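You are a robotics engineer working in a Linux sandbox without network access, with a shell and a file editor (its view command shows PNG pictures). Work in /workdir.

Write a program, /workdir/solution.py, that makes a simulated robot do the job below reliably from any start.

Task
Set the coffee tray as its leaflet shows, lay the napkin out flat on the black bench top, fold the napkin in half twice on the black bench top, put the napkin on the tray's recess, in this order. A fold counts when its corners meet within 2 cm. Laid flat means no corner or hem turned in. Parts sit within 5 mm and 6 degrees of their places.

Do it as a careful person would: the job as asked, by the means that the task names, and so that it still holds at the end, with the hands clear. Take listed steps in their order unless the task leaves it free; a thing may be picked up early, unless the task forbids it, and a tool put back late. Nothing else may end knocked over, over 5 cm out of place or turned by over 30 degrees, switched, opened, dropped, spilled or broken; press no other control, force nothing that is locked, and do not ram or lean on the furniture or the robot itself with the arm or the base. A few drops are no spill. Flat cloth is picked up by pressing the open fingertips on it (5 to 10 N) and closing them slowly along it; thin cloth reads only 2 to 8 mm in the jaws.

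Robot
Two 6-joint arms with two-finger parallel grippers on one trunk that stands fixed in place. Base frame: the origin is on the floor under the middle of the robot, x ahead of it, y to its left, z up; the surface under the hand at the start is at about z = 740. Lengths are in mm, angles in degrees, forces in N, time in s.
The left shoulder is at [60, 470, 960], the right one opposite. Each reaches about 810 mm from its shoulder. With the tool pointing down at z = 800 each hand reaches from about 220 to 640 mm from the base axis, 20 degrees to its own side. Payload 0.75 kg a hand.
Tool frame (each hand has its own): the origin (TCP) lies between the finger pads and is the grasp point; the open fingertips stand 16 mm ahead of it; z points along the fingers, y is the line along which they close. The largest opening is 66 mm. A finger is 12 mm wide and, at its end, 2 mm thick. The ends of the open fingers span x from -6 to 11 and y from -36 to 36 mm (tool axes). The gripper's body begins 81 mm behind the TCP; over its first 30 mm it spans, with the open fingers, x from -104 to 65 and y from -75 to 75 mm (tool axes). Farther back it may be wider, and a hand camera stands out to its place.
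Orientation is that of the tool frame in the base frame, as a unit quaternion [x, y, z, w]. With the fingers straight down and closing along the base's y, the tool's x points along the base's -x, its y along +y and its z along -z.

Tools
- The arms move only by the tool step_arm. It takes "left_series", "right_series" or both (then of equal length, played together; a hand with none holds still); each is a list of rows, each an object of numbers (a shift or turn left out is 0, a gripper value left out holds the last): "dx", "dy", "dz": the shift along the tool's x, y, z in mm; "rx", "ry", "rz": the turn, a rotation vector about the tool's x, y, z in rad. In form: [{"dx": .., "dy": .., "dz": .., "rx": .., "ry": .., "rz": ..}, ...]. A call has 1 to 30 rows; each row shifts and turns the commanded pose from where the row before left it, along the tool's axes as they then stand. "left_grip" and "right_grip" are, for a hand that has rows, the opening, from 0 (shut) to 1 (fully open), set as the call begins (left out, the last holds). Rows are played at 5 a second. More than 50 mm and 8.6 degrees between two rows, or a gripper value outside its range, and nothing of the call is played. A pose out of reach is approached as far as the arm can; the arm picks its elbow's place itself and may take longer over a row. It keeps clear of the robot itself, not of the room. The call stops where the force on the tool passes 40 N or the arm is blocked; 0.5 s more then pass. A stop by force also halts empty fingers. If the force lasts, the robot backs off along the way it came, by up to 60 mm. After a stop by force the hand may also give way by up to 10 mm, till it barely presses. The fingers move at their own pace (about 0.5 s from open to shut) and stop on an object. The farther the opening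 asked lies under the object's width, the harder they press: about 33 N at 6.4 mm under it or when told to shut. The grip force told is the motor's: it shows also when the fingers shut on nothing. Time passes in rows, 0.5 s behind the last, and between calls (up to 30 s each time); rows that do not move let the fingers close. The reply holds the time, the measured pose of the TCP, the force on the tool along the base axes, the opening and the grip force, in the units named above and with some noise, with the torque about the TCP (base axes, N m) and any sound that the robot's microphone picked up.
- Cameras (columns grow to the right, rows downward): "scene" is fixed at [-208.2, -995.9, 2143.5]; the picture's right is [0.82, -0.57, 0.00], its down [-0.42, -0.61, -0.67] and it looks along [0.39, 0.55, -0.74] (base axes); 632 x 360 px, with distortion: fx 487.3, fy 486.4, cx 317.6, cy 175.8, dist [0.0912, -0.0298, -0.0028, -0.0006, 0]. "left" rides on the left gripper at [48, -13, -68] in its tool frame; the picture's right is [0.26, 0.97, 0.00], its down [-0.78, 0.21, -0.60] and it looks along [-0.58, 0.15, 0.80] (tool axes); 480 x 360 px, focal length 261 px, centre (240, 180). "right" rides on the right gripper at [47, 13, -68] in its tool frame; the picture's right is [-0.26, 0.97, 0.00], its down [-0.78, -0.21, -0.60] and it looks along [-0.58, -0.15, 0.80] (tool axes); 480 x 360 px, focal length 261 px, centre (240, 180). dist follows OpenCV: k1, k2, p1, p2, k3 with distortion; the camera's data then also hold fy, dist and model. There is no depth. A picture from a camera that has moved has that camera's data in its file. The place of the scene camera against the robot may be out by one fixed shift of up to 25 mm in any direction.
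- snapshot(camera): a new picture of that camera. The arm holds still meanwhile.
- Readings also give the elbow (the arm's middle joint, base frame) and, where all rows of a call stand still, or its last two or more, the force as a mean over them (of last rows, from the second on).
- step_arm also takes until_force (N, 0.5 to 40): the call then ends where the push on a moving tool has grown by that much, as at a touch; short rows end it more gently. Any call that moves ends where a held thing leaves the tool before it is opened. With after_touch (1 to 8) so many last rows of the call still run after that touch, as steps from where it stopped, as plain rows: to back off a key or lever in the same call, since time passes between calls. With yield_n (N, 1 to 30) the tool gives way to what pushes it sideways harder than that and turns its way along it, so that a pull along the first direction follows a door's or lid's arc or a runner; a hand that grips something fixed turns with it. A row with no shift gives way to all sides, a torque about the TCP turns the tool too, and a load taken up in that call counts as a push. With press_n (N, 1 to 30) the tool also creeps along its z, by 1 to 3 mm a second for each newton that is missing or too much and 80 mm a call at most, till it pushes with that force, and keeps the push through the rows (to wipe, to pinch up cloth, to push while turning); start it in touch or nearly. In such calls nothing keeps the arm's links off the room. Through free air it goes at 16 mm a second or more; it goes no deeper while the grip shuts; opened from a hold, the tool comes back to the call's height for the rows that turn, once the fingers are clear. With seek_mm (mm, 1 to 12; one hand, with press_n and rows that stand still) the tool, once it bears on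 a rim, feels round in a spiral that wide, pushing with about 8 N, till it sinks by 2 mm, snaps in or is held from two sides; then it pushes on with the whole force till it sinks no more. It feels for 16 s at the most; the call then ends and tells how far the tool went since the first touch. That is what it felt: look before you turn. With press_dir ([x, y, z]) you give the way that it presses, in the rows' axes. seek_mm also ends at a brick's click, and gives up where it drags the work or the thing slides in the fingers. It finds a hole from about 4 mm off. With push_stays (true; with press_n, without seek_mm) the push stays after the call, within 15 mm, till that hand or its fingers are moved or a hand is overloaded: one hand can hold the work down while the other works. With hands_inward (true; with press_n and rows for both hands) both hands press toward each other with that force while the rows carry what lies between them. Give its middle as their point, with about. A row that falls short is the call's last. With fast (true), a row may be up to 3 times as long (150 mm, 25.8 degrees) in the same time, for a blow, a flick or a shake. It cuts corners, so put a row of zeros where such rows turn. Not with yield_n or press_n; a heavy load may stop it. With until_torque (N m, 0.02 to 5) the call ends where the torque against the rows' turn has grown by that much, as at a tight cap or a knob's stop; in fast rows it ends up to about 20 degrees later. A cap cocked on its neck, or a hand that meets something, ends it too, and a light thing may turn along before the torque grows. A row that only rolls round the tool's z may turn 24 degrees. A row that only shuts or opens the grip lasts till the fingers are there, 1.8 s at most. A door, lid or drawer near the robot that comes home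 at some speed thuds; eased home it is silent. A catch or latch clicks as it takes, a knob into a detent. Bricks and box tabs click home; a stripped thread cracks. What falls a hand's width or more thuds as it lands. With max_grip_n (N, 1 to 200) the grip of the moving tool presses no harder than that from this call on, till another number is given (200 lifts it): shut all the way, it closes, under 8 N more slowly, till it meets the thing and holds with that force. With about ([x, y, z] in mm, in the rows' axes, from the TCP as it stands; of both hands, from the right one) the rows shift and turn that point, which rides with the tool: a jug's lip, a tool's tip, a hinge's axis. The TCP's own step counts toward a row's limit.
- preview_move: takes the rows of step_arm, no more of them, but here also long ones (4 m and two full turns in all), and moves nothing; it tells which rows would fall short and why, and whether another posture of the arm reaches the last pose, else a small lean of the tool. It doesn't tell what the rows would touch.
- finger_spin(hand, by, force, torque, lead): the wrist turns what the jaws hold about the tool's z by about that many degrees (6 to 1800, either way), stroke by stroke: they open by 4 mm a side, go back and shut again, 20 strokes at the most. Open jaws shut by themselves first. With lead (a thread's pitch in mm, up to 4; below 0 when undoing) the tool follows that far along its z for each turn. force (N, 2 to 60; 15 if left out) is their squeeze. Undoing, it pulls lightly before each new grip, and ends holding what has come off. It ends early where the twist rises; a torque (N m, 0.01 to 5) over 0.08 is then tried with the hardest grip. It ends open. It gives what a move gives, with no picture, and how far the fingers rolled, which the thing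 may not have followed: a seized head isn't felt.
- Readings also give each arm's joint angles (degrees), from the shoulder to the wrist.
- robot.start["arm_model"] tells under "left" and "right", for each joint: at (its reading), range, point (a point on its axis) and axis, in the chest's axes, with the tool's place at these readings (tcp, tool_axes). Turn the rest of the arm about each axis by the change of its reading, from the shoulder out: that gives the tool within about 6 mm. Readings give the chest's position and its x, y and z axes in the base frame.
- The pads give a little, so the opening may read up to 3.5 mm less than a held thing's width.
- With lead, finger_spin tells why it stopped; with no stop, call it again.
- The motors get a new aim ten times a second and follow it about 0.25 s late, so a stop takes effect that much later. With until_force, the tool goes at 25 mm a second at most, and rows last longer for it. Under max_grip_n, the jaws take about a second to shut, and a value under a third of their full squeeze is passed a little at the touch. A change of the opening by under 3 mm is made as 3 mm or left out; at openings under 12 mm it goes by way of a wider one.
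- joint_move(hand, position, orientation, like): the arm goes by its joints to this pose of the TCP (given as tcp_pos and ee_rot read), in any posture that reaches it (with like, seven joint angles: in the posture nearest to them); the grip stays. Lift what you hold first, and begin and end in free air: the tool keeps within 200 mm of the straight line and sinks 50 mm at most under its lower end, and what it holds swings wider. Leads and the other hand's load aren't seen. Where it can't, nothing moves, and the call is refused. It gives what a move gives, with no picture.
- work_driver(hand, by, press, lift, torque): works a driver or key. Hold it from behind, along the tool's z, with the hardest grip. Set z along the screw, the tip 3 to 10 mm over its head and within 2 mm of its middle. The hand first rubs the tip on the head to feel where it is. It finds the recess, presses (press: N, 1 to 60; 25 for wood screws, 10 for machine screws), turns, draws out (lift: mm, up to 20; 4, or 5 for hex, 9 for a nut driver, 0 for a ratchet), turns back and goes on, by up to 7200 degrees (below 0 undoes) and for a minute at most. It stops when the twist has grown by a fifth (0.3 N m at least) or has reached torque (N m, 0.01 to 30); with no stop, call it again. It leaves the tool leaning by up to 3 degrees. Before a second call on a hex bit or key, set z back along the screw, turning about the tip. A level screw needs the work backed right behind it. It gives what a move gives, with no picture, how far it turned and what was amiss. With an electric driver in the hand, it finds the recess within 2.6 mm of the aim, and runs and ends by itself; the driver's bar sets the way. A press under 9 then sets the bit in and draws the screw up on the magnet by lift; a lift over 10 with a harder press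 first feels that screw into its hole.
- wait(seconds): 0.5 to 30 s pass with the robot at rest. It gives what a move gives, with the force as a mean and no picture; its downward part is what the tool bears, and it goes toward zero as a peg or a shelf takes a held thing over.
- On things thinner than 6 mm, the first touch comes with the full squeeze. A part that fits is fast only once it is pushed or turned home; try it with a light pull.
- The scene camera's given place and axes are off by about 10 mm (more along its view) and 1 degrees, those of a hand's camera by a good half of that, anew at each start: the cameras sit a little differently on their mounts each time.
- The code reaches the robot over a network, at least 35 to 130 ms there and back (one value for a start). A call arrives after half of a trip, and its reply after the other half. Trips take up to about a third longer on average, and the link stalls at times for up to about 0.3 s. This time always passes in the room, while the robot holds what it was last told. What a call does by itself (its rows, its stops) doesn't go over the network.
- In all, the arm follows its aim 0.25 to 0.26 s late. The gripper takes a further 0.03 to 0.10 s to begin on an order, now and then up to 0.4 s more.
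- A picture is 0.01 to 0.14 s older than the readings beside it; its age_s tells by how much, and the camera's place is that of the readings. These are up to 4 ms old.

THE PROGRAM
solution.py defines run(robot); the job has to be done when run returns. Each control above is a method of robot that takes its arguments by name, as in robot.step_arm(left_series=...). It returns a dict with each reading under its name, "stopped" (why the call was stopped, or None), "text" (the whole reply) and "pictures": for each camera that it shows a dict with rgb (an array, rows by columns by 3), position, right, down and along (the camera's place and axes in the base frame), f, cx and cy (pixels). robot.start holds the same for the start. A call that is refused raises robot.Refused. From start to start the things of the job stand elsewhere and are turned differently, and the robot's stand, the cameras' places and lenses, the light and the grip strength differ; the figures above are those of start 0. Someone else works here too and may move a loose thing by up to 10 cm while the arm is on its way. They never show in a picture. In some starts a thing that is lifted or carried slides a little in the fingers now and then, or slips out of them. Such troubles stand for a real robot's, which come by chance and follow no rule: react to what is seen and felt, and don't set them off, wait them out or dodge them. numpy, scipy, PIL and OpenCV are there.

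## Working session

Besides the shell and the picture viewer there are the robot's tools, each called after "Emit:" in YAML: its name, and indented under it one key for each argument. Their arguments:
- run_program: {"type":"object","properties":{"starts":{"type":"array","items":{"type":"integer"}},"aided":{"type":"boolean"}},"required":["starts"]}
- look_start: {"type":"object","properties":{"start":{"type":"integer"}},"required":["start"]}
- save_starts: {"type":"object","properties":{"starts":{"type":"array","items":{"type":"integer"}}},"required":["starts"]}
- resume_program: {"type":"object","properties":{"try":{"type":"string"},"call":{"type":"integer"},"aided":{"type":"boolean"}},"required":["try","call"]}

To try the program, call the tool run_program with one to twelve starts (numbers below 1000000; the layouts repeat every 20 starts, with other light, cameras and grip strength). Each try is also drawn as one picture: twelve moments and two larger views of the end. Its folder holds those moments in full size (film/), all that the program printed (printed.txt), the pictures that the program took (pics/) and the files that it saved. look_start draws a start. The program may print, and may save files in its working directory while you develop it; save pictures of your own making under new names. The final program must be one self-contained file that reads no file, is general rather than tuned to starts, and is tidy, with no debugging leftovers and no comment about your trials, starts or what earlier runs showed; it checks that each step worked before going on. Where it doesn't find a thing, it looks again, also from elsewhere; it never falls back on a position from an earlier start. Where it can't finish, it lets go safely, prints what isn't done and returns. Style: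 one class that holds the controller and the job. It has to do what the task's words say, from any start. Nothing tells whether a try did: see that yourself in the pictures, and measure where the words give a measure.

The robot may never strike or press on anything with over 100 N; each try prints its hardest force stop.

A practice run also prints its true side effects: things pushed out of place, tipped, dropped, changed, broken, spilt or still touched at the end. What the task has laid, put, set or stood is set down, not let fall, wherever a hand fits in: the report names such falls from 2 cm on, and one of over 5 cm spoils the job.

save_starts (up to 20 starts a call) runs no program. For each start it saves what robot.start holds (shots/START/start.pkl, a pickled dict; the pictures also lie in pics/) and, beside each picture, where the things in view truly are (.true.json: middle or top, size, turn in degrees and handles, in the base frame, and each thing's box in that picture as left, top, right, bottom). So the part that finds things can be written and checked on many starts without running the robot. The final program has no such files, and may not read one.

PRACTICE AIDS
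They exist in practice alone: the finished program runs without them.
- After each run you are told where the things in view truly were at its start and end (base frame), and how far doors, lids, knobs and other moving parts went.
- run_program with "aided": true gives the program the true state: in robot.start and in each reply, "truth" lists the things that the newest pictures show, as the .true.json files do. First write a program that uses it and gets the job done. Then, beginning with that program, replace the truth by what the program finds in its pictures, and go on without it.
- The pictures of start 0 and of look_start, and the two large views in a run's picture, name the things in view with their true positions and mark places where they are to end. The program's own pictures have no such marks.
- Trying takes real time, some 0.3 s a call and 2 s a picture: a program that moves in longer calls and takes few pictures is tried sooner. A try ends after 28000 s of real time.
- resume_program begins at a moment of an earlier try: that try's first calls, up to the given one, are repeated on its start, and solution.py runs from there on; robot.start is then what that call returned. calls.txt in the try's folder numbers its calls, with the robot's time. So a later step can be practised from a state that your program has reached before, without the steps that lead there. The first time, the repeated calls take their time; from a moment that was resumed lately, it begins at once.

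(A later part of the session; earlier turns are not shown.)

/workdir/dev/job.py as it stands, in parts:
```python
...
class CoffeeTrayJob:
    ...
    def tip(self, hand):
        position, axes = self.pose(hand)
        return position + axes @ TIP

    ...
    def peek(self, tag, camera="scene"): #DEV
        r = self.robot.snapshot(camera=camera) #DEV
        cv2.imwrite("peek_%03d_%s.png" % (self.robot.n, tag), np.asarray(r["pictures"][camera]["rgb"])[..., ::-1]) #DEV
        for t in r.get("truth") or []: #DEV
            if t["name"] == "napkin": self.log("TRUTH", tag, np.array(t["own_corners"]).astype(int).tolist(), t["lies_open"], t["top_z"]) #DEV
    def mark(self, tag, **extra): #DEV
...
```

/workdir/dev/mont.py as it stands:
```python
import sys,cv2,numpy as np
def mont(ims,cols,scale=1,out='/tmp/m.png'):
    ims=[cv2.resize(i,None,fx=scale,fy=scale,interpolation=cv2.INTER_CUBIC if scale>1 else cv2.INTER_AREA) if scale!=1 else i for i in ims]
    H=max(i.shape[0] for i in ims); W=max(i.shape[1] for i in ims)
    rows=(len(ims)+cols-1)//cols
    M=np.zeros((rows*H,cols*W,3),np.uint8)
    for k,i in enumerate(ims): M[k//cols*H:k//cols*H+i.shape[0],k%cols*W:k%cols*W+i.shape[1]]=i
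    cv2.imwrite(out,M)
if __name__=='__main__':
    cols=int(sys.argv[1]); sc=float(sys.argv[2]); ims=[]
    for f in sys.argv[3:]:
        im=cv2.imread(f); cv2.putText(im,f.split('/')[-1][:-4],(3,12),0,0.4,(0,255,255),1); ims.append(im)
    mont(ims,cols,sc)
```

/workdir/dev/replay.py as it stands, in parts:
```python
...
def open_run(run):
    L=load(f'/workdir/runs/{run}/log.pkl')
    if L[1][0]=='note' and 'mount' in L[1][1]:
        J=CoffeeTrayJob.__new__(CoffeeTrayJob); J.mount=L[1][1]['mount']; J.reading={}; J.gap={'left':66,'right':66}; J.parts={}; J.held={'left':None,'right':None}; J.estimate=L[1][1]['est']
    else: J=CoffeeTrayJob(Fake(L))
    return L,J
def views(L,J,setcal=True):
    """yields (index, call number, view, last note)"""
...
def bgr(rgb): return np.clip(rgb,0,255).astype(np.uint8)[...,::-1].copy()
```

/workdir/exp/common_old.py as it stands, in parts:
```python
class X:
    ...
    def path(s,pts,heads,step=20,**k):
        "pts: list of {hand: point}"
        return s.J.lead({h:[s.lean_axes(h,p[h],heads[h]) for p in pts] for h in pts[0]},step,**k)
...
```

```bash
cd /workdir; cat dev/all.py dev/m.py; ls runs/093_start0 | grep map | head -60 | tr '\n' ' '
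```

```text
"all.py cols scale pattern rundir... : one row per run of its maps matching pattern"
import sys,glob,re,cv2,numpy as np
cols,scale,pat=int(sys.argv[1]),float(sys.argv[2]),sys.argv[3]; rows=[]
D=[d for a in sys.argv[4:] for d in sorted(glob.glob('/workdir/runs/%s*'%a),key=lambda d:int(d.split('start')[1]))]
for d in D:
    M=sorted([m for m in glob.glob(d+'/map_*') if re.search(pat,m.split('/')[-1])],key=lambda m:int(re.search(r'map_(\d+)',m)[1])); row=[]
    for m in M[:cols]:
        im=cv2.imread(m)[10:440,50:510]
        im=cv2.resize(im,None,fx=scale,fy=scale,interpolation=cv2.INTER_AREA); cv2.putText(im,d.split('start')[1]+' '+m.split('map_')[1][:-4],(2,im.shape[0]-4),0,.4,(0,255,255)); row.append(im)
    if row: rows.append(np.hstack(row+[0*row[0]]*(cols-len(row))))
cv2.imwrite('/tmp/m.png',np.vstack(rows))
"m.py cols scale RUN pattern : montage of the maps and peeks of a run"
import sys,glob,re,cv2,numpy as np
cols,scale,run,pat=int(sys.argv[1]),float(sys.argv[2]),sys.argv[3],sys.argv[4]
F=[f for d in sorted(glob.glob('/workdir/runs/%s*'%run)) for f in sorted(glob.glob(d+'/map_*')+glob.glob(d+'/peek_*')+glob.glob(d+'/air_*'),key=lambda m:int(re.search(r'_(\d+)_',m.split('/')[-1])[1])) if re.search(pat,f.split('/')[-1])]
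ims=[]
for f in F:
    im=cv2.imread(f); im=im[0:450,40:520] if 'map_' in f else im; c=np.zeros((450 if any('map_' in g for g in F) else 360,480,3),np.uint8)
    if im.shape[1]>480: im=im[:,76:556]
    c[:im.shape[0],:im.shape[1]]=im; c=cv2.resize(c,None,fx=scale,fy=scale,interpolation=cv2.INTER_AREA); cv2.putText(c,f.split('start')[1][:-4].replace('/map','').replace('/peek',''),(2,c.shape[0]-4),0,.4,(0,255,255)); ims.append(c)
ims+=[0*ims[0]]*(-len(ims)%cols)
cv2.imwrite('/tmp/m.png',np.vstack([np.hstack(ims[k:k+cols]) for k in range(0,len(ims),cols)]))
map_007_survey.png map_049_holds.png map_049_survey.png map_051_nearl.png map_063_nearl.png map_092_survey.png map_104_survey.png map_117_survey.png map_128_survey.png map_139_survey.png map_151_survey.png map_162_survey.png map_174_survey.png map_177_nearr.png map_189_nearl.png map_200_laid.png map_202_laid.png map_206_laid.png map_208_laid.png map_212_laid.png map_228_survey.png map_243_survey.png map_254_survey.png map_271_survey.png map_284_survey.png map_295_survey.png map_306_survey.png map_317_survey.png map_329_survey.png map_340_survey.png map_343_nearr.png map_352_nearl.png map_363_laid.png map_365_laid.png map_380_folded.png map_395_folded.png map_401_survey.png 
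```

```bash
cd /workdir; python3 dev/m.py 5 0.62 093_start[0135] laid; ls runs/093_start0/pics | tail -30 | tr '\n' ' '
```

```text
372_left.json 372_left.png 374_left.json 374_left.png 383_left.json 383_left.png 385_left.json 385_left.png 389_right.json 389_right.png 398_left.json 398_left.png 410_left.json 410_left.png 412_left.json 412_left.png 425_left.json 425_left.png 428_left.json 428_left.png 441_left.json 441_left.png 443_left.json 443_left.png 445_left.json 445_left.png 448_left.json 448_left.png 450_left.json 450_left.png 
```

View /tmp/m.png

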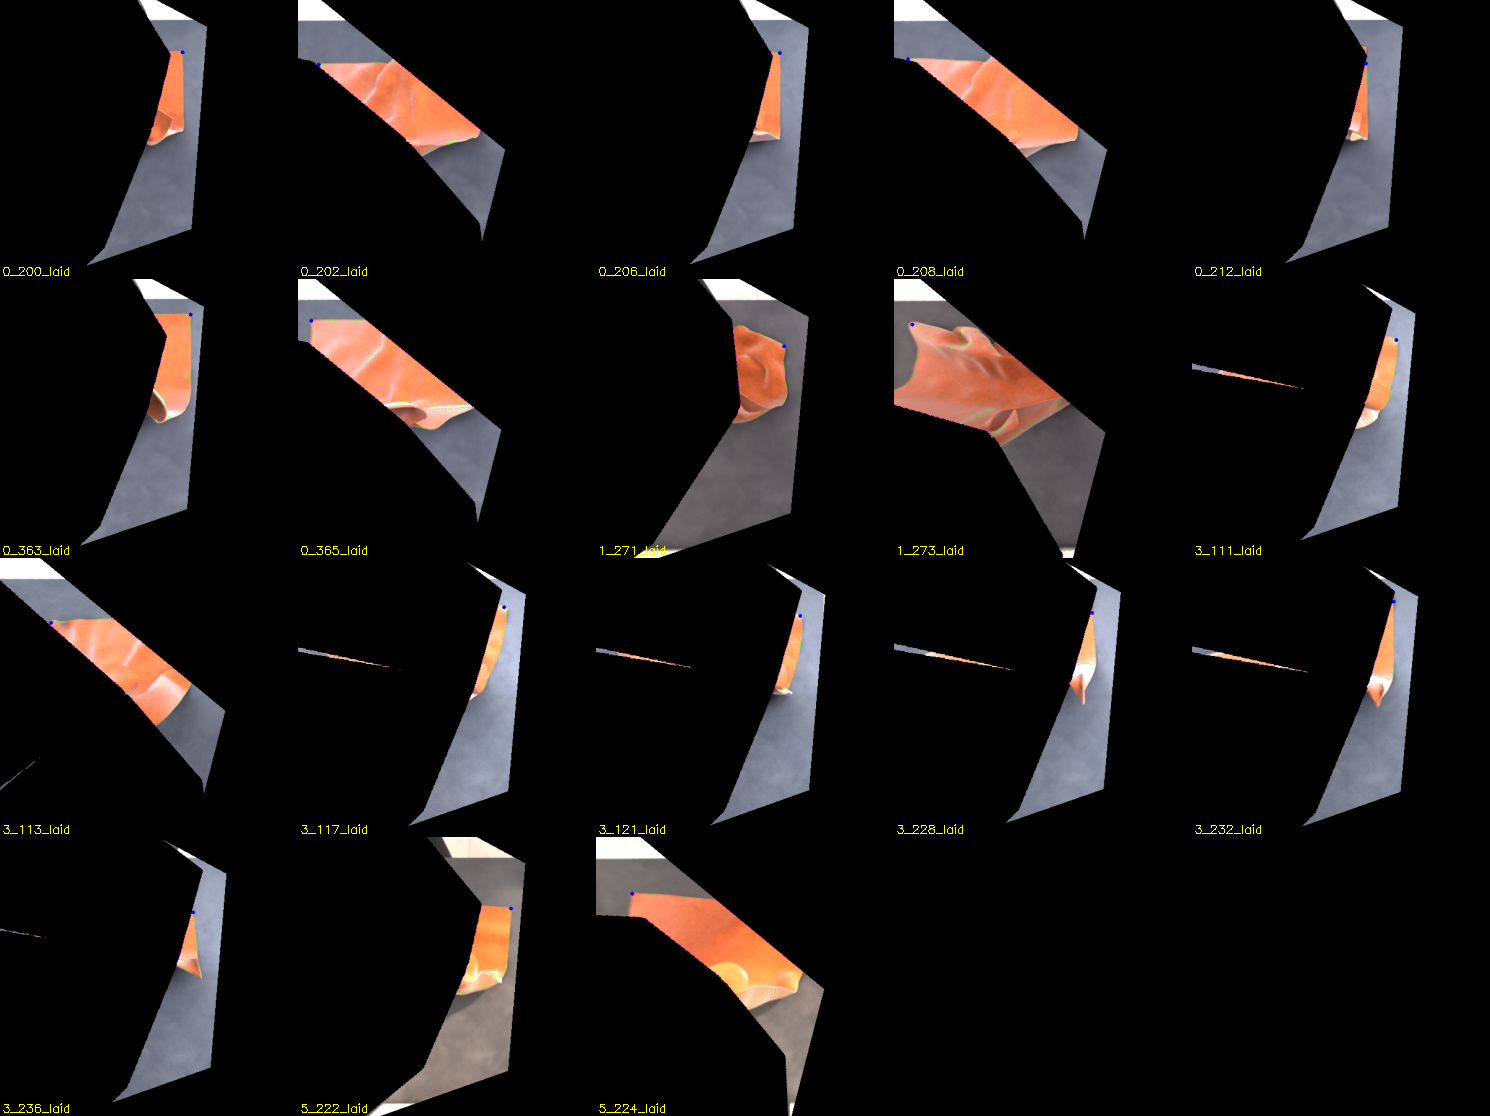

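```bash
cd /workdir; cat src/20_camera.py; cat dev/replay.py; ls runs/093_start3/pics | tr '\n' ' ' | cut -c1-900; sed -n 105,125p runs/093_start3/calls.txt | cut -c1-120
```

```text
    # ---------------------------------------------------------------- pictures

    @staticmethod
    def given_pose(picture):
        axes = np.stack([picture["right"], picture["down"], picture["along"]], 1)
        return np.array(picture["position"], float), Rotation.from_matrix(axes).as_matrix()

    def make_view(self, camera, picture):
        eye, axes = self.given_pose(picture)
        rgb = cv2.GaussianBlur(np.asarray(picture["rgb"], np.float32), (0, 0), 0.7)
        view = Record(camera=camera, rgb=rgb, eye=eye, axes=axes, dist=picture.get("dist"),
                      focal=np.array([picture["f"], picture.get("fy", picture["f"])]),
                      centre=np.array([picture["cx"], picture["cy"]]) - 0.5,
                      free=np.ones(rgb.shape[:2], np.float32))
        if camera in SIDE:
            tool = axes @ self.mount[camera][1].T
            view.q, view.gap = self.inverse(camera, eye - tool @ self.mount[camera][0], tool), self.gap[camera]
            self.place_view(view)
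        return view

    def snap(self, camera):
        return self.make_view(camera, self.robot.snapshot(camera=camera)["pictures"][camera])

    def camera_pose(self, hand, q, errors):
        position, axes = self.true_pose(hand, q, errors)
        eye, eye_axes = self.camera_on_tool(hand, errors)
        return position + axes @ eye, axes @ eye_axes

    def place_view(self, view):
        """Brings a hand camera's pose, and the mask of what its fingers leave free, up to the calibration."""
        view.tool = self.true_pose(view.camera, view.q)
        view.eye, view.axes = self.camera_pose(view.camera, view.q, self.estimate[ERRORS[view.camera]])
        view.free = np.ones(view.rgb.shape[:2], np.float32)
        for piece in self.finger_pieces(view.gap):
            self.blank(view, view.free, view.tool[0] + piece @ view.tool[1].T)

    @staticmethod
    def project(view, points, pose=None):
        """Pixels of points; those behind the camera land far outside the picture."""
        eye, axes = pose or (view.eye, view.axes)
        local = (points - eye) @ axes
        xy = local[..., :2] / np.maximum(local[..., 2:], 1e-3)
        if view.dist is not None:
            k1, k2, p1, p2, k3 = view.dist
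            x, y = xy[..., 0], xy[..., 1]
            r2 = np.minimum(x * x + y * y, 1.0)
            radial = 1 + r2 * (k1 + r2 * (k2 + r2 * k3))
            xy = np.stack([x * radial + 2 * p1 * x * y + p2 * (r2 + 2 * x * x),
                           y * radial + 2 * p2 * x * y + p1 * (r2 + 2 * y * y)], -1)
        return xy * view.focal + view.centre

    def blank(self, view, mask, points, grow=3):
        """Clears the convex outline of these points in a mask."""
        points = points[(points - view.eye) @ view.axes[:, 2] > 4]
        if len(points) > 2:
            hull = cv2.convexHull(np.clip(self.project(view, points), -5000, 5000).round().astype(np.int32))
            cv2.fillConvexPoly(mask, hull, 0)
            if grow:
                cv2.polylines(mask, [hull], True, 0, 2 * grow)

    def from_above(self, view, image, grid, outside=0.0):
        """An image resampled at a grid of points in the room."""
        return sample(image, self.project(view, grid), outside)

    @staticmethod
    def level_grid(low, high, z, pitch):
        """Points of a level rectangle; the first index runs along x, the second along y."""
        x, y = np.meshgrid(np.arange(low[0], high[0], pitch), np.arange(low[1], high[1], pitch), indexing="ij")
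        return np.stack([x, y, np.full(x.shape, z)], -1)

    def across(self, view, points, tangents, outward, pose):
        """Pixels of points on an edge, and the edge's outward normals in the picture."""
        pixels = self.project(view, points, pose)
        along = unit(self.project(view, points + 0.1 * tangents, pose) - pixels)
        normals = along[:, ::-1] * [-1, 1]
        side = np.sum((self.project(view, points + 0.1 * outward, pose) - pixels) * normals, 1)
        return pixels, normals * np.where(side < 0, -1, 1)[:, None]

    @staticmethod
    def profiles(image, free, pixels, normals, reach):
        """Slopes of an image per pixel along lines across an edge, the offsets, and where they are seen."""
        offsets = np.arange(-np.ceil(reach) - 1, np.ceil(reach) + 1.1, 0.5)
        lines = pixels[:, None] + offsets[:, None] * normals[:, None]
        return np.gradient(sample(image, lines), 0.5, axis=1), offsets, sample(free, lines) > 0.99

    @staticmethod
    def peaks(response, offsets, seen, least):
        """Offset of the strongest response on each line, and whether it is a clear one."""
        response = np.where(ndimage.minimum_filter1d(seen, 3, axis=1, mode="constant"), response, -np.inf)
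        best = np.clip(response.argmax(1), 1, len(offsets) - 2)
        a, b, c = (np.maximum(response[np.arange(len(best)), best + k], -1e3) for k in (-1, 0, 1))
        found = (b > least) & (a > -1e3) & (c > -1e3) & seen[:, len(offsets) // 2]
        return offsets[best] + 0.5 * np.clip(0.5 * (a - c) / np.minimum(a - 2 * b + c, -1e-6), -0.5, 0.5), found

    def aim(self, hand, target, distance, axes):
        """Tool position at which the hand's camera looks at a target from this distance."""
        eye, eye_axes = self.camera_on_tool(hand)
        return target - axes @ (eye + distance * eye_axes[:, 2])

    def look_down(self, hand, target, distance, heading=None, least_tilt=-24):
        """Takes a picture of a place from as steeply above it as the arm allows, with a heading near the given one."""
        outward = bearing(target - self.shoulder(hand))
        aside = 0.0 if heading is None else wrap(heading - outward)
        for share, tilt in itertools.product((1.0, 0.7, 0.4, 0.0), range(least_tilt, 45, 4)):
            axes = tool_axes(outward + share * aside, tilt)
            position = self.aim(hand, target, distance, axes)
            position[2] = max(position[2], BENCH_Z + 125)
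            if self.reaches(hand, position, axes, 5) and min(self.clearance(position, axes, OPENING),
                                                             self.room_beside(hand, position, axes)) > 25:
                self.swing_to(hand, position, axes, gap=OPENING, rest=3)
                self.heading[hand] = outward + share * aside
                return self.snap(hand)
        return self.look_down(hand, target + 0.1 * at_height([400.0, 0.0] - target[:2], 0), distance + 15, heading, least_tilt)
import sys; sys.path.insert(0,'/workdir/dev')
from lib import load, pickle
import job, numpy as np, cv2
from job import *
from mont import mont
np.set_printoptions(precision=2,suppress=True,linewidth=200)
class Fake:
    Refused=Exception
    def __init__(s,L): s.start=L[0][2]
def open_run(run):
    L=load(f'/workdir/runs/{run}/log.pkl')
    if L[1][0]=='note' and 'mount' in L[1][1]:
        J=CoffeeTrayJob.__new__(CoffeeTrayJob); J.mount=L[1][1]['mount']; J.reading={}; J.gap={'left':66,'right':66}; J.parts={}; J.held={'left':None,'right':None}; J.estimate=L[1][1]['est']
    else: J=CoffeeTrayJob(Fake(L))
    return L,J
def views(L,J,setcal=True):
    """yields (index, call number, view, last note)"""
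    note=None; n=0
    for i,(name,kw,r) in enumerate(L):
        if name=='note':
            note=kw
            if setcal and 'est' in kw: J.estimate=kw['est'].copy(); J.covariance=kw['cov'].copy()
            continue
        n+=name!='start'
        if 'left_tcp_pos' in r: J.note(r)
        if name=='snapshot':
            v=J.make_view(kw['camera'],r['pictures'][kw['camera']]); v.raw=r['pictures'][kw['camera']]['rgb']; v.truth=r.get('truth'); v.n=n
            yield i,n,v,note
def bgr(rgb): return np.clip(rgb,0,255).astype(np.uint8)[...,::-1].copy()
000_left.json 000_left.png 000_right.json 000_right.png 000_scene.json 000_scene.png 005_left.json 005_left.png 008_left.json 008_left.png 023_right.json 023_right.png 029_right.json 029_right.png 031_right.json 031_right.png 055_left.json 055_left.png 057_left.json 057_left.png 060_left.json 060_left.png 090_left.json 090_left.png 093_left.json 093_left.png 108_left.json 108_left.png 110_left.json 110_left.png 114_right.json 114_right.png 124_left.json 124_left.png 137_left.json 137_left.png 139_left.json 139_left.png 144_left.json 144_left.png 149_left.json 149_left.png 167_left.json 167_left.png 169_left.json 169_left.png 182_left.json 182_left.png 184_left.json 184_left.png 195_left.json 195_left.png 197_left.json 197_left.png 209_left.json 209_left.png 211_left.json 211_left.png 225_left.json 225_left.png 228_left.json 228_left.png 238_left.json 238_left.png 241_left.json 241_left.p
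105 202.9 s step_arm
106 206.3 s step_arm
107 207.1 s step_arm
108 213.9 s step_arm
109 215.5 s step_arm
110 218.7 s step_arm
111 218.7 s snapshot
112 221.8 s step_arm
113 221.9 s snapshot
114 228.6 s step_arm
115 230.0 s step_arm
116 232.6 s step_arm
117 232.7 s snapshot
118 239.4 s step_arm
119 242.4 s step_arm
120 246.0 s step_arm
121 246.1 s snapshot
122 253.0 s step_arm
123 257.0 s step_arm
124 258.2 s step_arm
125 259.4 s step_arm
```

```bash
cd /workdir; cat src/00_head.py src/05_helpers.py src/10_arm.py
```

```text
"""Sets the coffee tray, then spreads the napkin, folds it twice and lays it in the tray's recess.

Lengths are in mm and angles in degrees.  Poses are (position, rotation matrix) in the base frame.
The tray doubles as a calibration target: every picture of it refines a model of each arm's errors.
"""
import itertools
from types import SimpleNamespace as Record

import cv2
import numpy as np
from scipy import ndimage
from scipy.spatial.transform import Rotation

UP = np.array([0.0, 0.0, 1.0])
SIDE = {"left": -1, "right": 1}
OTHER = {"left": "right", "right": "left"}

# Arm: link lengths, joint limits kept a little inside the true ones, and the joints' softness.
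UPPER_ARM, ELBOW_OFFSET, FOREARM, HAND = 300.0, 60.0, 300.0, 200.0
JOINT_LOW = np.array([-100.0, -60.0, 27.0, -150.0, 12.0, -168.0])
JOINT_HIGH = np.array([100.0, 70.5, 160.0, 150.0, 120.0, 168.0])
COMPLIANCE = np.array([1.0, 0.19, 0.21, 3.0, 1.2, 3.0])  # degrees per N m
STAND_X = 256.0  # how near a low gripper's body may come to the robot's stand
FREE_FORCE = 2.0  # the upward force that friction makes a hand read on its way down

# Gripper, in the tool frame; a finger's y counts outward from half the opening.
OPENING = 66.0
GRIP = 20.0  # squeeze on the parts, N
TIP = np.array([2.5, 0.0, 16.5])
FINGER_SECTIONS = ((17.0, -2.0, 8.0, 0.0, 2.5), (-36.0, -24.0, 27.0, 4.0, 26.0), (-70.0, -22.0, 22.0, 4.0, 27.0))
BODY_BOXES = (((-23, -76, -99), (21, 76, -75)), ((15, -26, -96), (68, 26, -66)), ((-118, -23, -138), (-20, 23, -95)),
              ((-40, -32, -230), (32, 32, -95)))

# Spread of the arm errors: joint offsets, base shift, base lean, camera shift, camera turn.
ERROR_SPREAD = np.array([0.7, 0.7, 1.0, 2.5, 2.0, 2.0, 5, 5, 3, 0.35, 0.35, 5, 5, 5, 0.8, 0.8, 0.8])
ERRORS = {"left": np.arange(17), "right": np.arange(17, 34)}
TRAY_POSE = np.arange(34, 37)

# Tray, in its own frame: u points from the recess to the seats, v to the left.
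BENCH_Z, RECESS_Z, PLATE_Z, RIM_Z = 740.0, 748.0, 755.0, 758.0
TRAY_HALF = np.array([172.0, 115.0])
PLATE_U, RECESS_U = 26.0, -69.0
SEATS = {"glass": (132.5, 72.8, 21.1), "dish": (132.5, 0.0, 25.6), "pumpkin": (132.5, -72.8, 23.1),
         "pot": (61.7, 72.8, 25.4), "jug": (61.7, 0.0, 19.6), "saucer": (61.7, -72.8, 27.4)}

# The parts in the leaflet's order.
#   rim: height, then the radii of the edges seen there; bulge: half height of a rounded body; skirt: a disc's thickness
#   hue: log(R/G), log(G/B) and log brightness against the bench; patch: the radii between which that colour shows
#   grip: width, fingertips' height and pad depth of the hold; lug: reach and radius of a handle or spout
#   on: the part that carries it; foot: the height of its foot when set; yaw and period: its turn when set
PARTS = {name: Record(**{"bulge": 0.0, "skirt": 0.0, "lug": None, "on": None, "foot": RECESS_Z, "yaw": None, "period": 360.0, **spec})
         for name, spec in dict(
    glass=dict(radius=23.0, height=72.0, rim=(72.0, 21.3, 23.1), hue=(0.0, 0.0, 0.1), patch=(0, 20), grip=(45, 51, 9)),
    dish=dict(radius=24.5, height=12.0, rim=(11.5, 22.0, 24.8), hue=(0.23, 0.8, 0.4), patch=(0, 22), grip=(49, 5.5, 3)),
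    candle=dict(radius=19.0, height=22.0, rim=(22.0, 19.1), hue=(0.02, 0.08, 1.1), patch=(0, 18), grip=(38, 11, 5),
                on="dish", foot=752.0),
    pumpkin=dict(radius=25.5, height=46.0, rim=(19.0, 25.0), hue=(0.55, 0.85, 0.45), patch=(6, 22), grip=(49, 13, 6),
                 bulge=21.0, yaw=0.0, period=36.0),
    pot=dict(radius=25.0, height=38.0, rim=(38.0, 22.0, 24.8), hue=(0.42, 0.1, 0.2), patch=(22.5, 25), grip=(49, 19, 9)),
    lid=dict(radius=26.0, height=26.0, rim=(12.0, 26.0), hue=(0.15, 0.24, 0.65), patch=(0, 24), grip=(17, 16, 4),
             skirt=4.0, on="pot", foot=779.0),
    jug=dict(radius=20.5, height=52.0, rim=(52.0, 15.0, 18.3), hue=(0.02, 0.08, 1.0), patch=(15, 18), grip=(36.5, 36, 12),
             lug=(18.0, 6.0), yaw=90.0),
    saucer=dict(radius=29.0, height=16.0, rim=(16.0, 29.1), hue=(0.02, 0.08, 1.0), patch=(0, 28), grip=(57, 9, 4)),
    cup=dict(radius=26.5, height=50.0, rim=(50.0, 23.8, 26.7), hue=(-0.22, 0.14, 0.2), patch=(24, 26.5), grip=(53, 31, 9),
             lug=(35.0, 9.0), yaw=-90.0, on="saucer", foot=753.0),
).items()}

HEADINGS, TILTS = np.arange(-180.0, 180.0, 6.0), np.arange(-42.0, 52.0, 3.0)  # the holds that are tried

# The bench in the frame of the tray as first seen: where parts may stand and where the napkin has room (each as near
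# right and far left corner), the wall, the two leaning leaflets (foot, end, side) and the next table's things.
PARTS_AREA = np.array([[-215.0, -312.0], [350.0, 115.0]])
BENCH_FREE = np.array([[-205.0, 117.0], [222.0, 500.0]])
WALL_U = 378.0
LEAFLETS = ((218.0, 90.0, 1), (170.0, -308.0, -1))
CLUTTER_V, CLUTTER_Z = -335.0, 772.0

NAPKIN = 296.0  # side

def turn(axis, degrees):
    """Rotation matrix about the x, y or z axis."""
    c, s = np.cos(np.radians(degrees)), np.sin(np.radians(degrees))
    if axis == "x":
        return np.array([[1, 0, 0], [0, c, -s], [0, s, c]])
    if axis == "y":
        return np.array([[c, 0, s], [0, 1, 0], [-s, 0, c]])
    return np.array([[c, -s, 0], [s, c, 0], [0, 0, 1]])


def spin(vector):
    """Rotation matrix of a rotation vector in degrees."""
    return cv2.Rodrigues(np.radians(np.asarray(vector, float)))[0]


def spin_vector(matrix):
    return np.degrees(Rotation.from_matrix(matrix).as_rotvec())


def tool_axes(heading, tilt=0.0):
    """Tool orientation whose camera looks toward `heading`; a positive tilt leans the fingers that way."""
    return turn("z", heading) @ turn("y", 180.0 - tilt)


def wrap(degrees, period=360.0):
    return (degrees + period / 2) % period - period / 2


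def bearing(vector):
    return np.degrees(np.arctan2(vector[1], vector[0]))


def direction(degrees):
    """Level unit vector (or vectors) at the given bearing."""
    a = np.radians(degrees)
    return np.stack([np.cos(a), np.sin(a), np.zeros_like(a)], -1)


def length(vectors):
    return np.linalg.norm(vectors, axis=-1)


def unit(vectors):
    return vectors / np.maximum(length(vectors), 1e-9)[..., None]


def at_height(point, z):
    return np.array([point[0], point[1], z], float)


def at_height_all(points, z):
    return points * [1, 1, 0] + z * UP


def box_corners(low, high):
    return np.array(np.meshgrid(*zip(low, high), indexing="ij"), float).reshape(3, -1).T


def sample(image, pixels, outside=0.0):
    """Bilinear samples of an image at an array of (column, row) positions."""
    flat = np.clip(pixels, -1e4, 1e4).reshape(-1, pixels.shape[-2], 2).astype(np.float32)
    values = cv2.remap(image, flat, None, cv2.INTER_LINEAR, borderValue=(outside,) * 4)
    return values.reshape(pixels.shape[:-1] + image.shape[2:])


class CoffeeTrayJob:
    """Controller of the two arms, and the job that it does."""

    class Trouble(Exception):
        """A step that cannot be finished."""

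    def __init__(self, robot):
        self.robot = robot
        self.reading, self.gap, self.command, self.mount = {}, {}, {}, {}
        self.note(robot.start)
        for hand in SIDE:
            position, axes = self.command[hand] = self.reading[hand]
            eye, eye_axes = self.given_pose(robot.start["pictures"][hand])
            self.mount[hand] = axes.T @ (eye - position), axes.T @ eye_axes
        self.estimate = np.zeros(37)
        self.sightings = []
        self.trace = [] #DEV
        self.covariance = np.eye(34) #DEV
        self.parts, self.heading, self.twist, self.skins = {}, {}, {}, {}
        self.done = []
        self.friction = {hand: np.zeros((2, 6)) for hand in SIDE}
        self.adrift = set()
        self.caught = False

    # ---------------------------------------------------------------- kinematics

    @staticmethod
    def shoulder(hand):
        return np.array([60.0, -470.0 * SIDE[hand], 960.0])

    def forward(self, hand, q):
        """Tool pose of the ideal arm."""
        side = SIDE[hand]
        axes = turn("z", side * q[0]) @ turn("y", q[1])
        position = self.shoulder(hand) + axes @ [ELBOW_OFFSET, 0.0, UPPER_ARM]
        axes = axes @ turn("y", q[2])
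        position = position + FOREARM * axes[:, 2]
        axes = axes @ turn("z", side * q[3]) @ turn("y", q[4]) @ turn("z", side * q[5])
        return position + HAND * axes[:, 2], axes

    def inverse(self, hand, position, axes):
        """Joint angles of the ideal arm, elbow up; a pose out of reach gives the stretched arm."""
        side, upper = SIDE[hand], np.hypot(ELBOW_OFFSET, UPPER_ARM)
        wrist = position - HAND * axes[:, 2] - self.shoulder(hand)
        bend = np.arccos(np.clip((wrist @ wrist - upper ** 2 - FOREARM ** 2) / (2 * upper * FOREARM), -1, 1))
        crook = np.arctan2(ELBOW_OFFSET, UPPER_ARM)
        lean = np.arctan2(np.hypot(*wrist[:2]), wrist[2])
        lean -= np.arctan2(FOREARM * np.sin(bend), upper + FOREARM * np.cos(bend))
        swing = np.arctan2(wrist[1], wrist[0])
        m = (turn("z", np.degrees(swing)) @ turn("y", np.degrees(lean + bend))).T @ axes
        return np.degrees([side * swing, lean - crook, bend + crook, side * np.arctan2(m[1, 2], m[0, 2]),
                           np.arccos(np.clip(m[2, 2], -1, 1)), side * np.arctan2(m[2, 1], -m[2, 0])])

    def true_pose(self, hand, q, errors=None):
        """Where the tool really is when the joints read q."""
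        errors = self.estimate[ERRORS[hand]] if errors is None else errors
        position, axes = self.forward(hand, q + errors[:6])
        lean, base = spin([errors[9], errors[10], 0.0]), self.shoulder(hand)
        return base + errors[6:9] + lean @ (position - base), lean @ axes

    def joints_for(self, hand, position, axes):
        """The joint readings at which the tool really has this pose."""
        errors = self.estimate[ERRORS[hand]]
        lean, base = spin([errors[9], errors[10], 0.0]), self.shoulder(hand)
        return self.inverse(hand, base + lean.T @ (position - base - errors[6:9]), lean.T @ axes) - errors[:6]

    def reaches(self, hand, position, axes, margin=0.0):
        """Whether the joints allow this pose, with the gripper clear of the robot's stand."""
        q = self.joints_for(hand, position, axes)
        x, _, z = self.forward(hand, q)[0] - 100 * axes[:, 2]
        clear = z > 1000 or x > STAND_X - 0.45 * max(z - 857, 0)
        return bool(clear and np.all(q > JOINT_LOW + margin) and np.all(q < JOINT_HIGH - margin))

    def joints(self, hand):
        return self.inverse(hand, *self.reading[hand])

    def pose(self, hand):
        return self.true_pose(hand, self.joints(hand))

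    def camera_on_tool(self, hand, errors=None):
        errors = self.estimate[ERRORS[hand]] if errors is None else errors
        return self.mount[hand][0] + errors[11:14], spin(errors[14:17]) @ self.mount[hand][1]

    # ---------------------------------------------------------------- motion

    def note(self, reply):
        for hand in SIDE:
            axes = Rotation.from_quat(reply[hand + "_ee_rot"]).as_matrix()
            self.reading[hand] = np.array(reply[hand + "_tcp_pos"], float), axes
            self.gap[hand] = reply[hand + "_finger_gap"]
        self.reply = reply

    def dead_band(self, hand, q):
        """Middle and half width of the range in which a joint's command may lie off its angle at rest."""
        upper, fore, tool = np.sin(np.radians([q[1] + 11.3, q[1] + q[2], q[1] + q[2] + q[4]]))
        weight = 6.2 * upper + 3.6 * fore + 0.65 * tool + 0.12  # rough torque at the shoulder, N m
        low, high = self.friction[hand]
        half = np.array([0.1, 0.45 + 0.05 * weight, 0.3, 0.15, 0.2, 0.2])
        return (np.array([0.0, -0.1 - 0.15 * weight, -0.25, 0.0, 0.0, 0.0]) + (high + low) / 2,
                np.maximum(half + (high - low) / 2, 0.4 * half))

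    def play(self, aims, gap=None, step=48.0, **options):
        """Sends each hand in `aims` through its commanded joint angles; tells whether no stop came."""
        rows, poses = {hand: [] for hand in aims}, {hand: [self.command[hand]] for hand in aims}
        for postures in zip(*aims.values()):
            moves = []
            for hand, q in zip(aims, postures):
                (position, axes), (goal, goal_axes) = poses[hand][-1], self.forward(hand, q)
                moves.append((goal - position, spin_vector(axes.T @ goal_axes)))
            count = int(max(max(1, np.ceil(length(a) / step), np.ceil(length(b) / 8.4)) for a, b in moves))
            for hand, (shift, rotation) in zip(aims, moves):
                for _ in range(count):
                    position, axes = poses[hand][-1]
                    values = np.r_[axes.T @ shift, np.radians(rotation)] / count
                    rows[hand].append(dict(zip(("dx", "dy", "dz", "rx", "ry", "rz"), values.tolist())))
                    poses[hand].append((position + shift / count, axes @ spin(rotation / count)))
        if gap is not None:
            options.update({hand + "_grip": float(np.clip(gap / OPENING, 0, 1)) for hand in aims})
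        for first in range(0, max(map(len, rows.values())), 30):
            series = {hand + "_series": rows[hand][first:first + 30] for hand in aims}
            self.note(self.robot.step_arm(**series, **options))
            if self.reply["stopped"] or any("out of reach" in key for key in self.reply):
                self.command.update({hand: self.reading[hand] for hand in aims})
                self.adrift.update(aims)
                self.log("STOPPED", self.reply["stopped"], [v for k, v in self.reply.items() if "out of reach" in k]) #DEV
                return False
            self.command.update({hand: poses[hand][:first + 31][-1] for hand in aims})
        return True

    def give(self, hand, q, force):
        """Angles by which the soft joints must be led for the fingertips to exert this force."""
        poses = [self.forward(hand, q + 0.01 * e) for e in np.vstack([np.zeros(6), np.eye(6)])]
        tips = np.array([position + axes @ TIP for position, axes in poses])
        return COMPLIANCE * ((tips[1:] - tips[0]) @ force) / np.radians(0.01) / 1000

    def follow(self, paths, rest=0, **options):
        """Moves each hand through the joint angles of its path, leading each joint by its friction.

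        `rest` more rows let the arm come to a stand, and the friction is learnt from where it does.
        """
        aims, ways = {hand: [] for hand in paths}, {}
        for hand, path in paths.items():
            if hand in self.adrift and self.tip(hand)[2] > RIM_Z + 60:
                self.take_posture(hand, self.joints(hand))
            first = before = self.joints(hand)
            middle, half = self.dead_band(hand, before)
            drag = np.clip((self.inverse(hand, *self.command[hand]) - before - middle) / half, -1, 1)
            for q in path + path[-1:] * rest:
                middle, half = self.dead_band(hand, q)
                drag = np.clip(drag + (q - before) / 0.12, -1, 1)
                aims[hand].append(q + middle + half * drag)
                before = q
            ways[hand] = np.where((before - first) * drag > 1.0, np.trunc(drag), 0)
        if not self.play(aims, **options):
            return False
        for hand, way in ways.items():
            if rest and hand not in self.adrift and self.tip(hand)[2] > BENCH_Z + 10:
                short = np.clip(paths[hand][-1] - self.joints(hand), -0.6, 0.6)
                self.friction[hand] += 0.3 * short * np.array([way < 0, way > 0])
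        return True

    def bear_down(self, hand, force, floor, tries=5):
        """Leads the fingertips down until they press with this force; `floor` is where they should touch."""
        felt = self.reply[hand + "_ft_force"][2] - FREE_FORCE
        for _ in range(tries):
            q, (position, axes) = self.joints(hand), self.pose(hand)
            air = np.clip(self.tip(hand)[2] - floor, 0, 8) if felt < 2.5 else 0.0
            lead = self.joints_for(hand, position - air * UP, axes) - q + self.give(hand, q, (felt - force) * UP)
            aim = self.inverse(hand, *self.command[hand]) + lead
            if not self.play({hand: [aim, aim, aim]}):
                return False
            felt = self.reply.get(hand + "_mean force", self.reply[hand + "_ft_force"])[2] - FREE_FORCE
            if felt > force - 1.5:
                return True
        return False

    def straight(self, hand, start, goal, step):
        """Joint angles along the straight line between two tool poses."""
        rotation = spin_vector(start[1].T @ goal[1])
        count = int(max(1, np.ceil(length(goal[0] - start[0]) / step), np.ceil(length(rotation) / 7.0)))
        return [self.joints_for(hand, start[0] + (goal[0] - start[0]) * t, start[1] @ spin(rotation * t))
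                for t in np.arange(1, count + 1) / count]

    def sweep(self, hand, start, goal, step=38.0):
        """Joint angles evenly spaced between two postures."""
        ways = [self.forward(hand, start + (goal - start) * t) for t in np.linspace(0, 1, 5)]
        travel = sum(length(b[0] - a[0]) for a, b in zip(ways, ways[1:]))
        turning = sum(length(spin_vector(a[1].T @ b[1])) for a, b in zip(ways, ways[1:]))
        count = int(max(1, np.ceil(travel / step), np.ceil(turning / 7.2)))
        return [start + (goal - start) * t for t in np.arange(1, count + 1) / count]

    def line_to(self, hand, position, axes=None, step=25.0, **options):
        start = self.pose(hand)
        goal = np.asarray(position, float), start[1] if axes is None else axes
        return self.follow({hand: self.straight(hand, start, goal, step)}, **options)

    def swing_to(self, hand, position, axes, **options):
        """Takes an empty hand to a pose by its joints, arching over what stands in the way."""
        start, goal = self.joints(hand), self.joints_for(hand, np.asarray(position, float), axes)
        path = self.sweep(hand, start, goal)
        share = np.arange(1, len(path) + 1) / len(path)

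        def room(q):
            pose = self.true_pose(hand, q)
            return min(self.clearance(*pose, OPENING), self.room_beside(hand, *pose))

        least = min(25.0, room(start) - 2, room(goal) - 2)
        arches = [list(path - np.outer(np.sqrt(4 * share * (1 - share)), [0, arch, 0, 0, 0, 0])) for arch in range(0, 31, 5)]
        clear = next((arch for arch in arches if all(room(q) > least for q in arch)), None)
        if not clear: self.log("NO ARCH", hand, [round(min(map(room, arch))) for arch in arches], round(least)) #DEV
        return self.follow({hand: clear or max(arches, key=lambda arch: min(map(room, arch)))}, **options)

    def set_gap(self, hand, gap, **options):
        return self.play({hand: [self.inverse(hand, *self.command[hand])]}, gap=gap, **options)

    def take_posture(self, hand, q):
        """Commands joint angles outright, which also makes the commanded pose known after a stop."""
        position, axes = self.forward(hand, q + self.dead_band(hand, q)[0])
        try:
            self.note(self.robot.joint_move(hand=hand, position=position.tolist(), like=np.insert(q, 2, 0).tolist(),
                                            orientation=Rotation.from_matrix(axes).as_quat().tolist()))
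            self.command[hand] = self.reading[hand] if self.reply["stopped"] else (position, axes)
            self.adrift.discard(hand)
            return not self.reply["stopped"]
        except self.robot.Refused as refusal:
            self.log("REFUSED", refusal) #DEV
            return False

    def settle(self, hand, position, axes, point=np.zeros(3), within=(0.8, 1.5, 1.0), tries=6):
        """Works a point of the tool onto its place against the joints' friction.

        `within` holds the level distance, the height and the angle that may remain.
        """
        scale, boldness, step = np.repeat(within, (2, 1, 3)), np.full(6, 0.7), np.zeros(6)

        def miss(q):
            now, now_axes = self.true_pose(hand, q)
            return np.r_[now + now_axes @ point - position - axes @ point, spin_vector(now_axes @ axes.T)] / scale

        for attempt in range(tries + 1):
            q = self.joints(hand)
            left = miss(q)
            self.trace.append(left * scale) #DEV
            if max(length(left[:2]), abs(left[2]), length(left[3:])) < 1:
                return True
            slopes = np.array([miss(q + 0.01 * e) - left for e in np.eye(6)]).T / 0.01
            before, step = step, -np.linalg.solve(slopes.T @ slopes + np.diag([1, 8, 3, 1, 1, 1]), slopes.T @ left)
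            boldness[step * before < -0.01] *= 0.6
            aim = self.inverse(hand, *self.command[hand])
            middle, half = self.dead_band(hand, q)
            slack = np.maximum(half - np.sign(step) * (aim - q - middle), 0) * (np.abs(step) > 0.25 * half)
            if attempt == tries or not self.play({hand: [aim + step + boldness * np.sign(step) * slack] * 4}):
                return False

    def park(self, hand):
        position = np.array([270.0, -440.0 * SIDE[hand], 1020.0])
        for _ in range(3):
            if length(self.pose(hand)[0] - position) < 40 or self.swing_to(hand, position, tool_axes(0)):
                return
            self.line_to(hand, self.pose(hand)[0] + [0, -70 * SIDE[hand], 20])

    def use(self, hand):
        """Gives one hand the whole bench."""
        self.park(OTHER[hand])
```

```bash
cd /workdir; cat > /tmp/v.py <<'E'
import sys; sys.path.insert(0,'/workdir/dev')
from replay import *
ims=[]
for run,ns in (('093_start0',(200,202,363,365)),('093_start3',(111,113,117,228)),('093_start1',(271,273)),('093_start5',(222,224))):
    L,J=open_run(run)
    for i,n,v,note in views(L,J):
        if n in ns:
            im=bgr(v.raw); im[v.free<.5]=im[v.free<.5]*0.7
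            t=[t for t in v.truth if t['name']=='napkin'][0]
            cv2.putText(im,f'{run[-1]} {n}',(2,12),0,.5,(0,255,255)); ims.append(im); print(run,n,(np.array(t['own_corners'])).astype(int).tolist(),J.tip('left').round(),J.tip('right').round())
cv2.imwrite('/tmp/m.png',np.vstack([np.hstack(ims[k:k+4]) for k in range(0,12,4)]))
E
python3 /tmp/v.py
```

```text
093_start0 200 [[390, 79, 855], [412, 359, 859], [299, 364, 741], [321, 84, 742]] [422. 333. 866.] [418.  93. 857.]
093_start0 202 [[391, 79, 855], [402, 332, 841], [299, 364, 741], [321, 84, 742]] [421. 332. 866.] [419.  93. 857.]
093_start0 363 [[387, 89, 865], [410, 346, 887], [274, 378, 743], [283, 90, 743]] [423. 327. 866.] [414.  97. 858.]
093_start0 365 [[390, 86, 864], [403, 344, 883], [275, 378, 743], [283, 90, 743]] [423. 326. 866.] [418.  95. 857.]
093_start3 111 [[313, 301, 741], [345, 31, 741], [396, 19, 884], [407, 294, 850]] [419. 269. 863.] [421.  35. 867.]
093_start3 113 [[313, 301, 741], [345, 31, 741], [396, 19, 884], [392, 264, 851]] [418. 269. 862.] [421.  35. 867.]
093_start3 117 [[295, 307, 741], [340, 39, 741], [402, 12, 884], [404, 289, 846]] [424. 276. 866.] [423.  33. 867.]
093_start3 228 [[265, 285, 747], [336, 37, 741], [394, 26, 863], [418, 292, 877]] [421. 274. 866.] [422.  33. 864.]
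093_start1 271 [[318, 113, 744], [392, 82, 875], [424, 364, 865], [338, 347, 741]] [421. 336. 866.] [410. 100. 864.]
093_start1 273 [[317, 112, 744], [395, 81, 874], [408, 351, 855], [339, 346, 741]] [424. 337. 867.] [413.  98. 863.]
093_start5 222 [[329, 314, 741], [425, 277, 842], [390, 7, 872], [305, 29, 743]] [412. 267. 865.] [412.  33. 862.]
093_start5 224 [[329, 314, 741], [414, 272, 839], [391, 6, 872], [305, 29, 743]] [413. 265. 865.] [413.  32. 861.]
```

View /tmp/m.png

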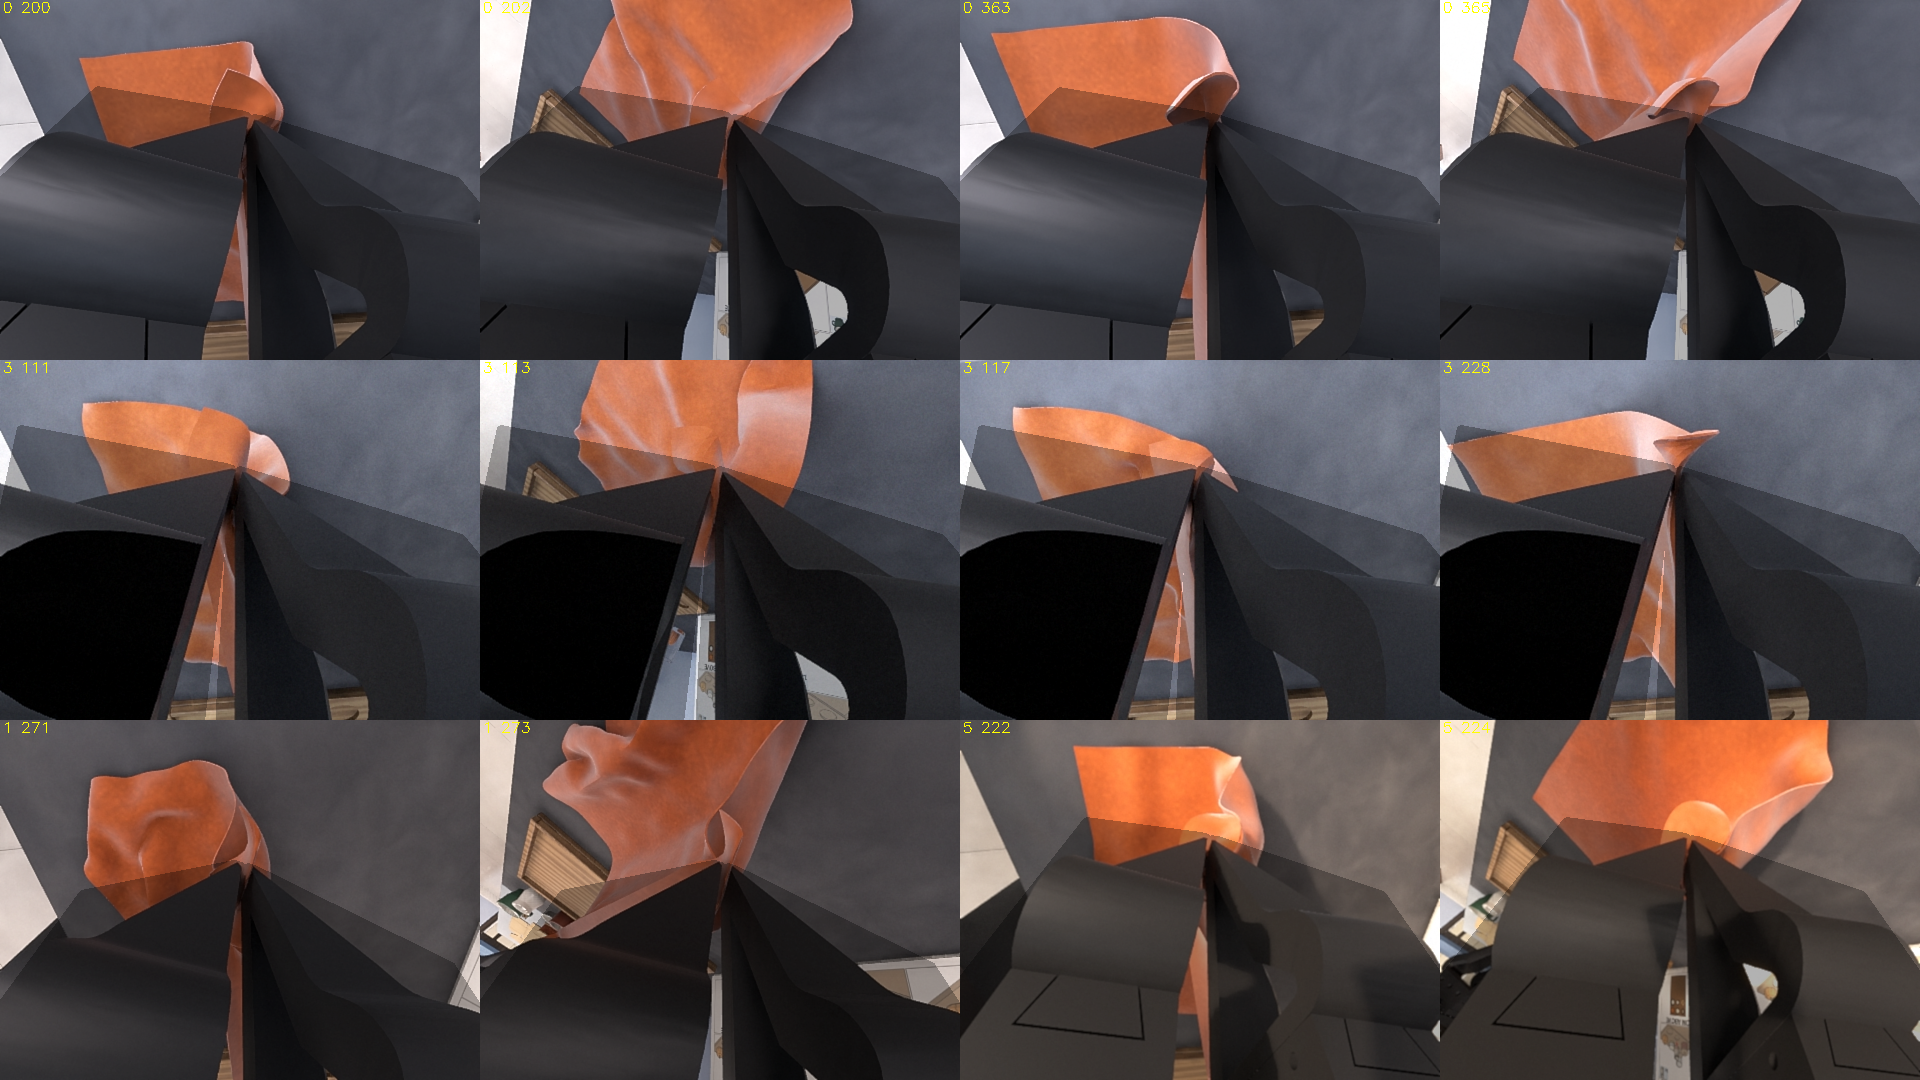

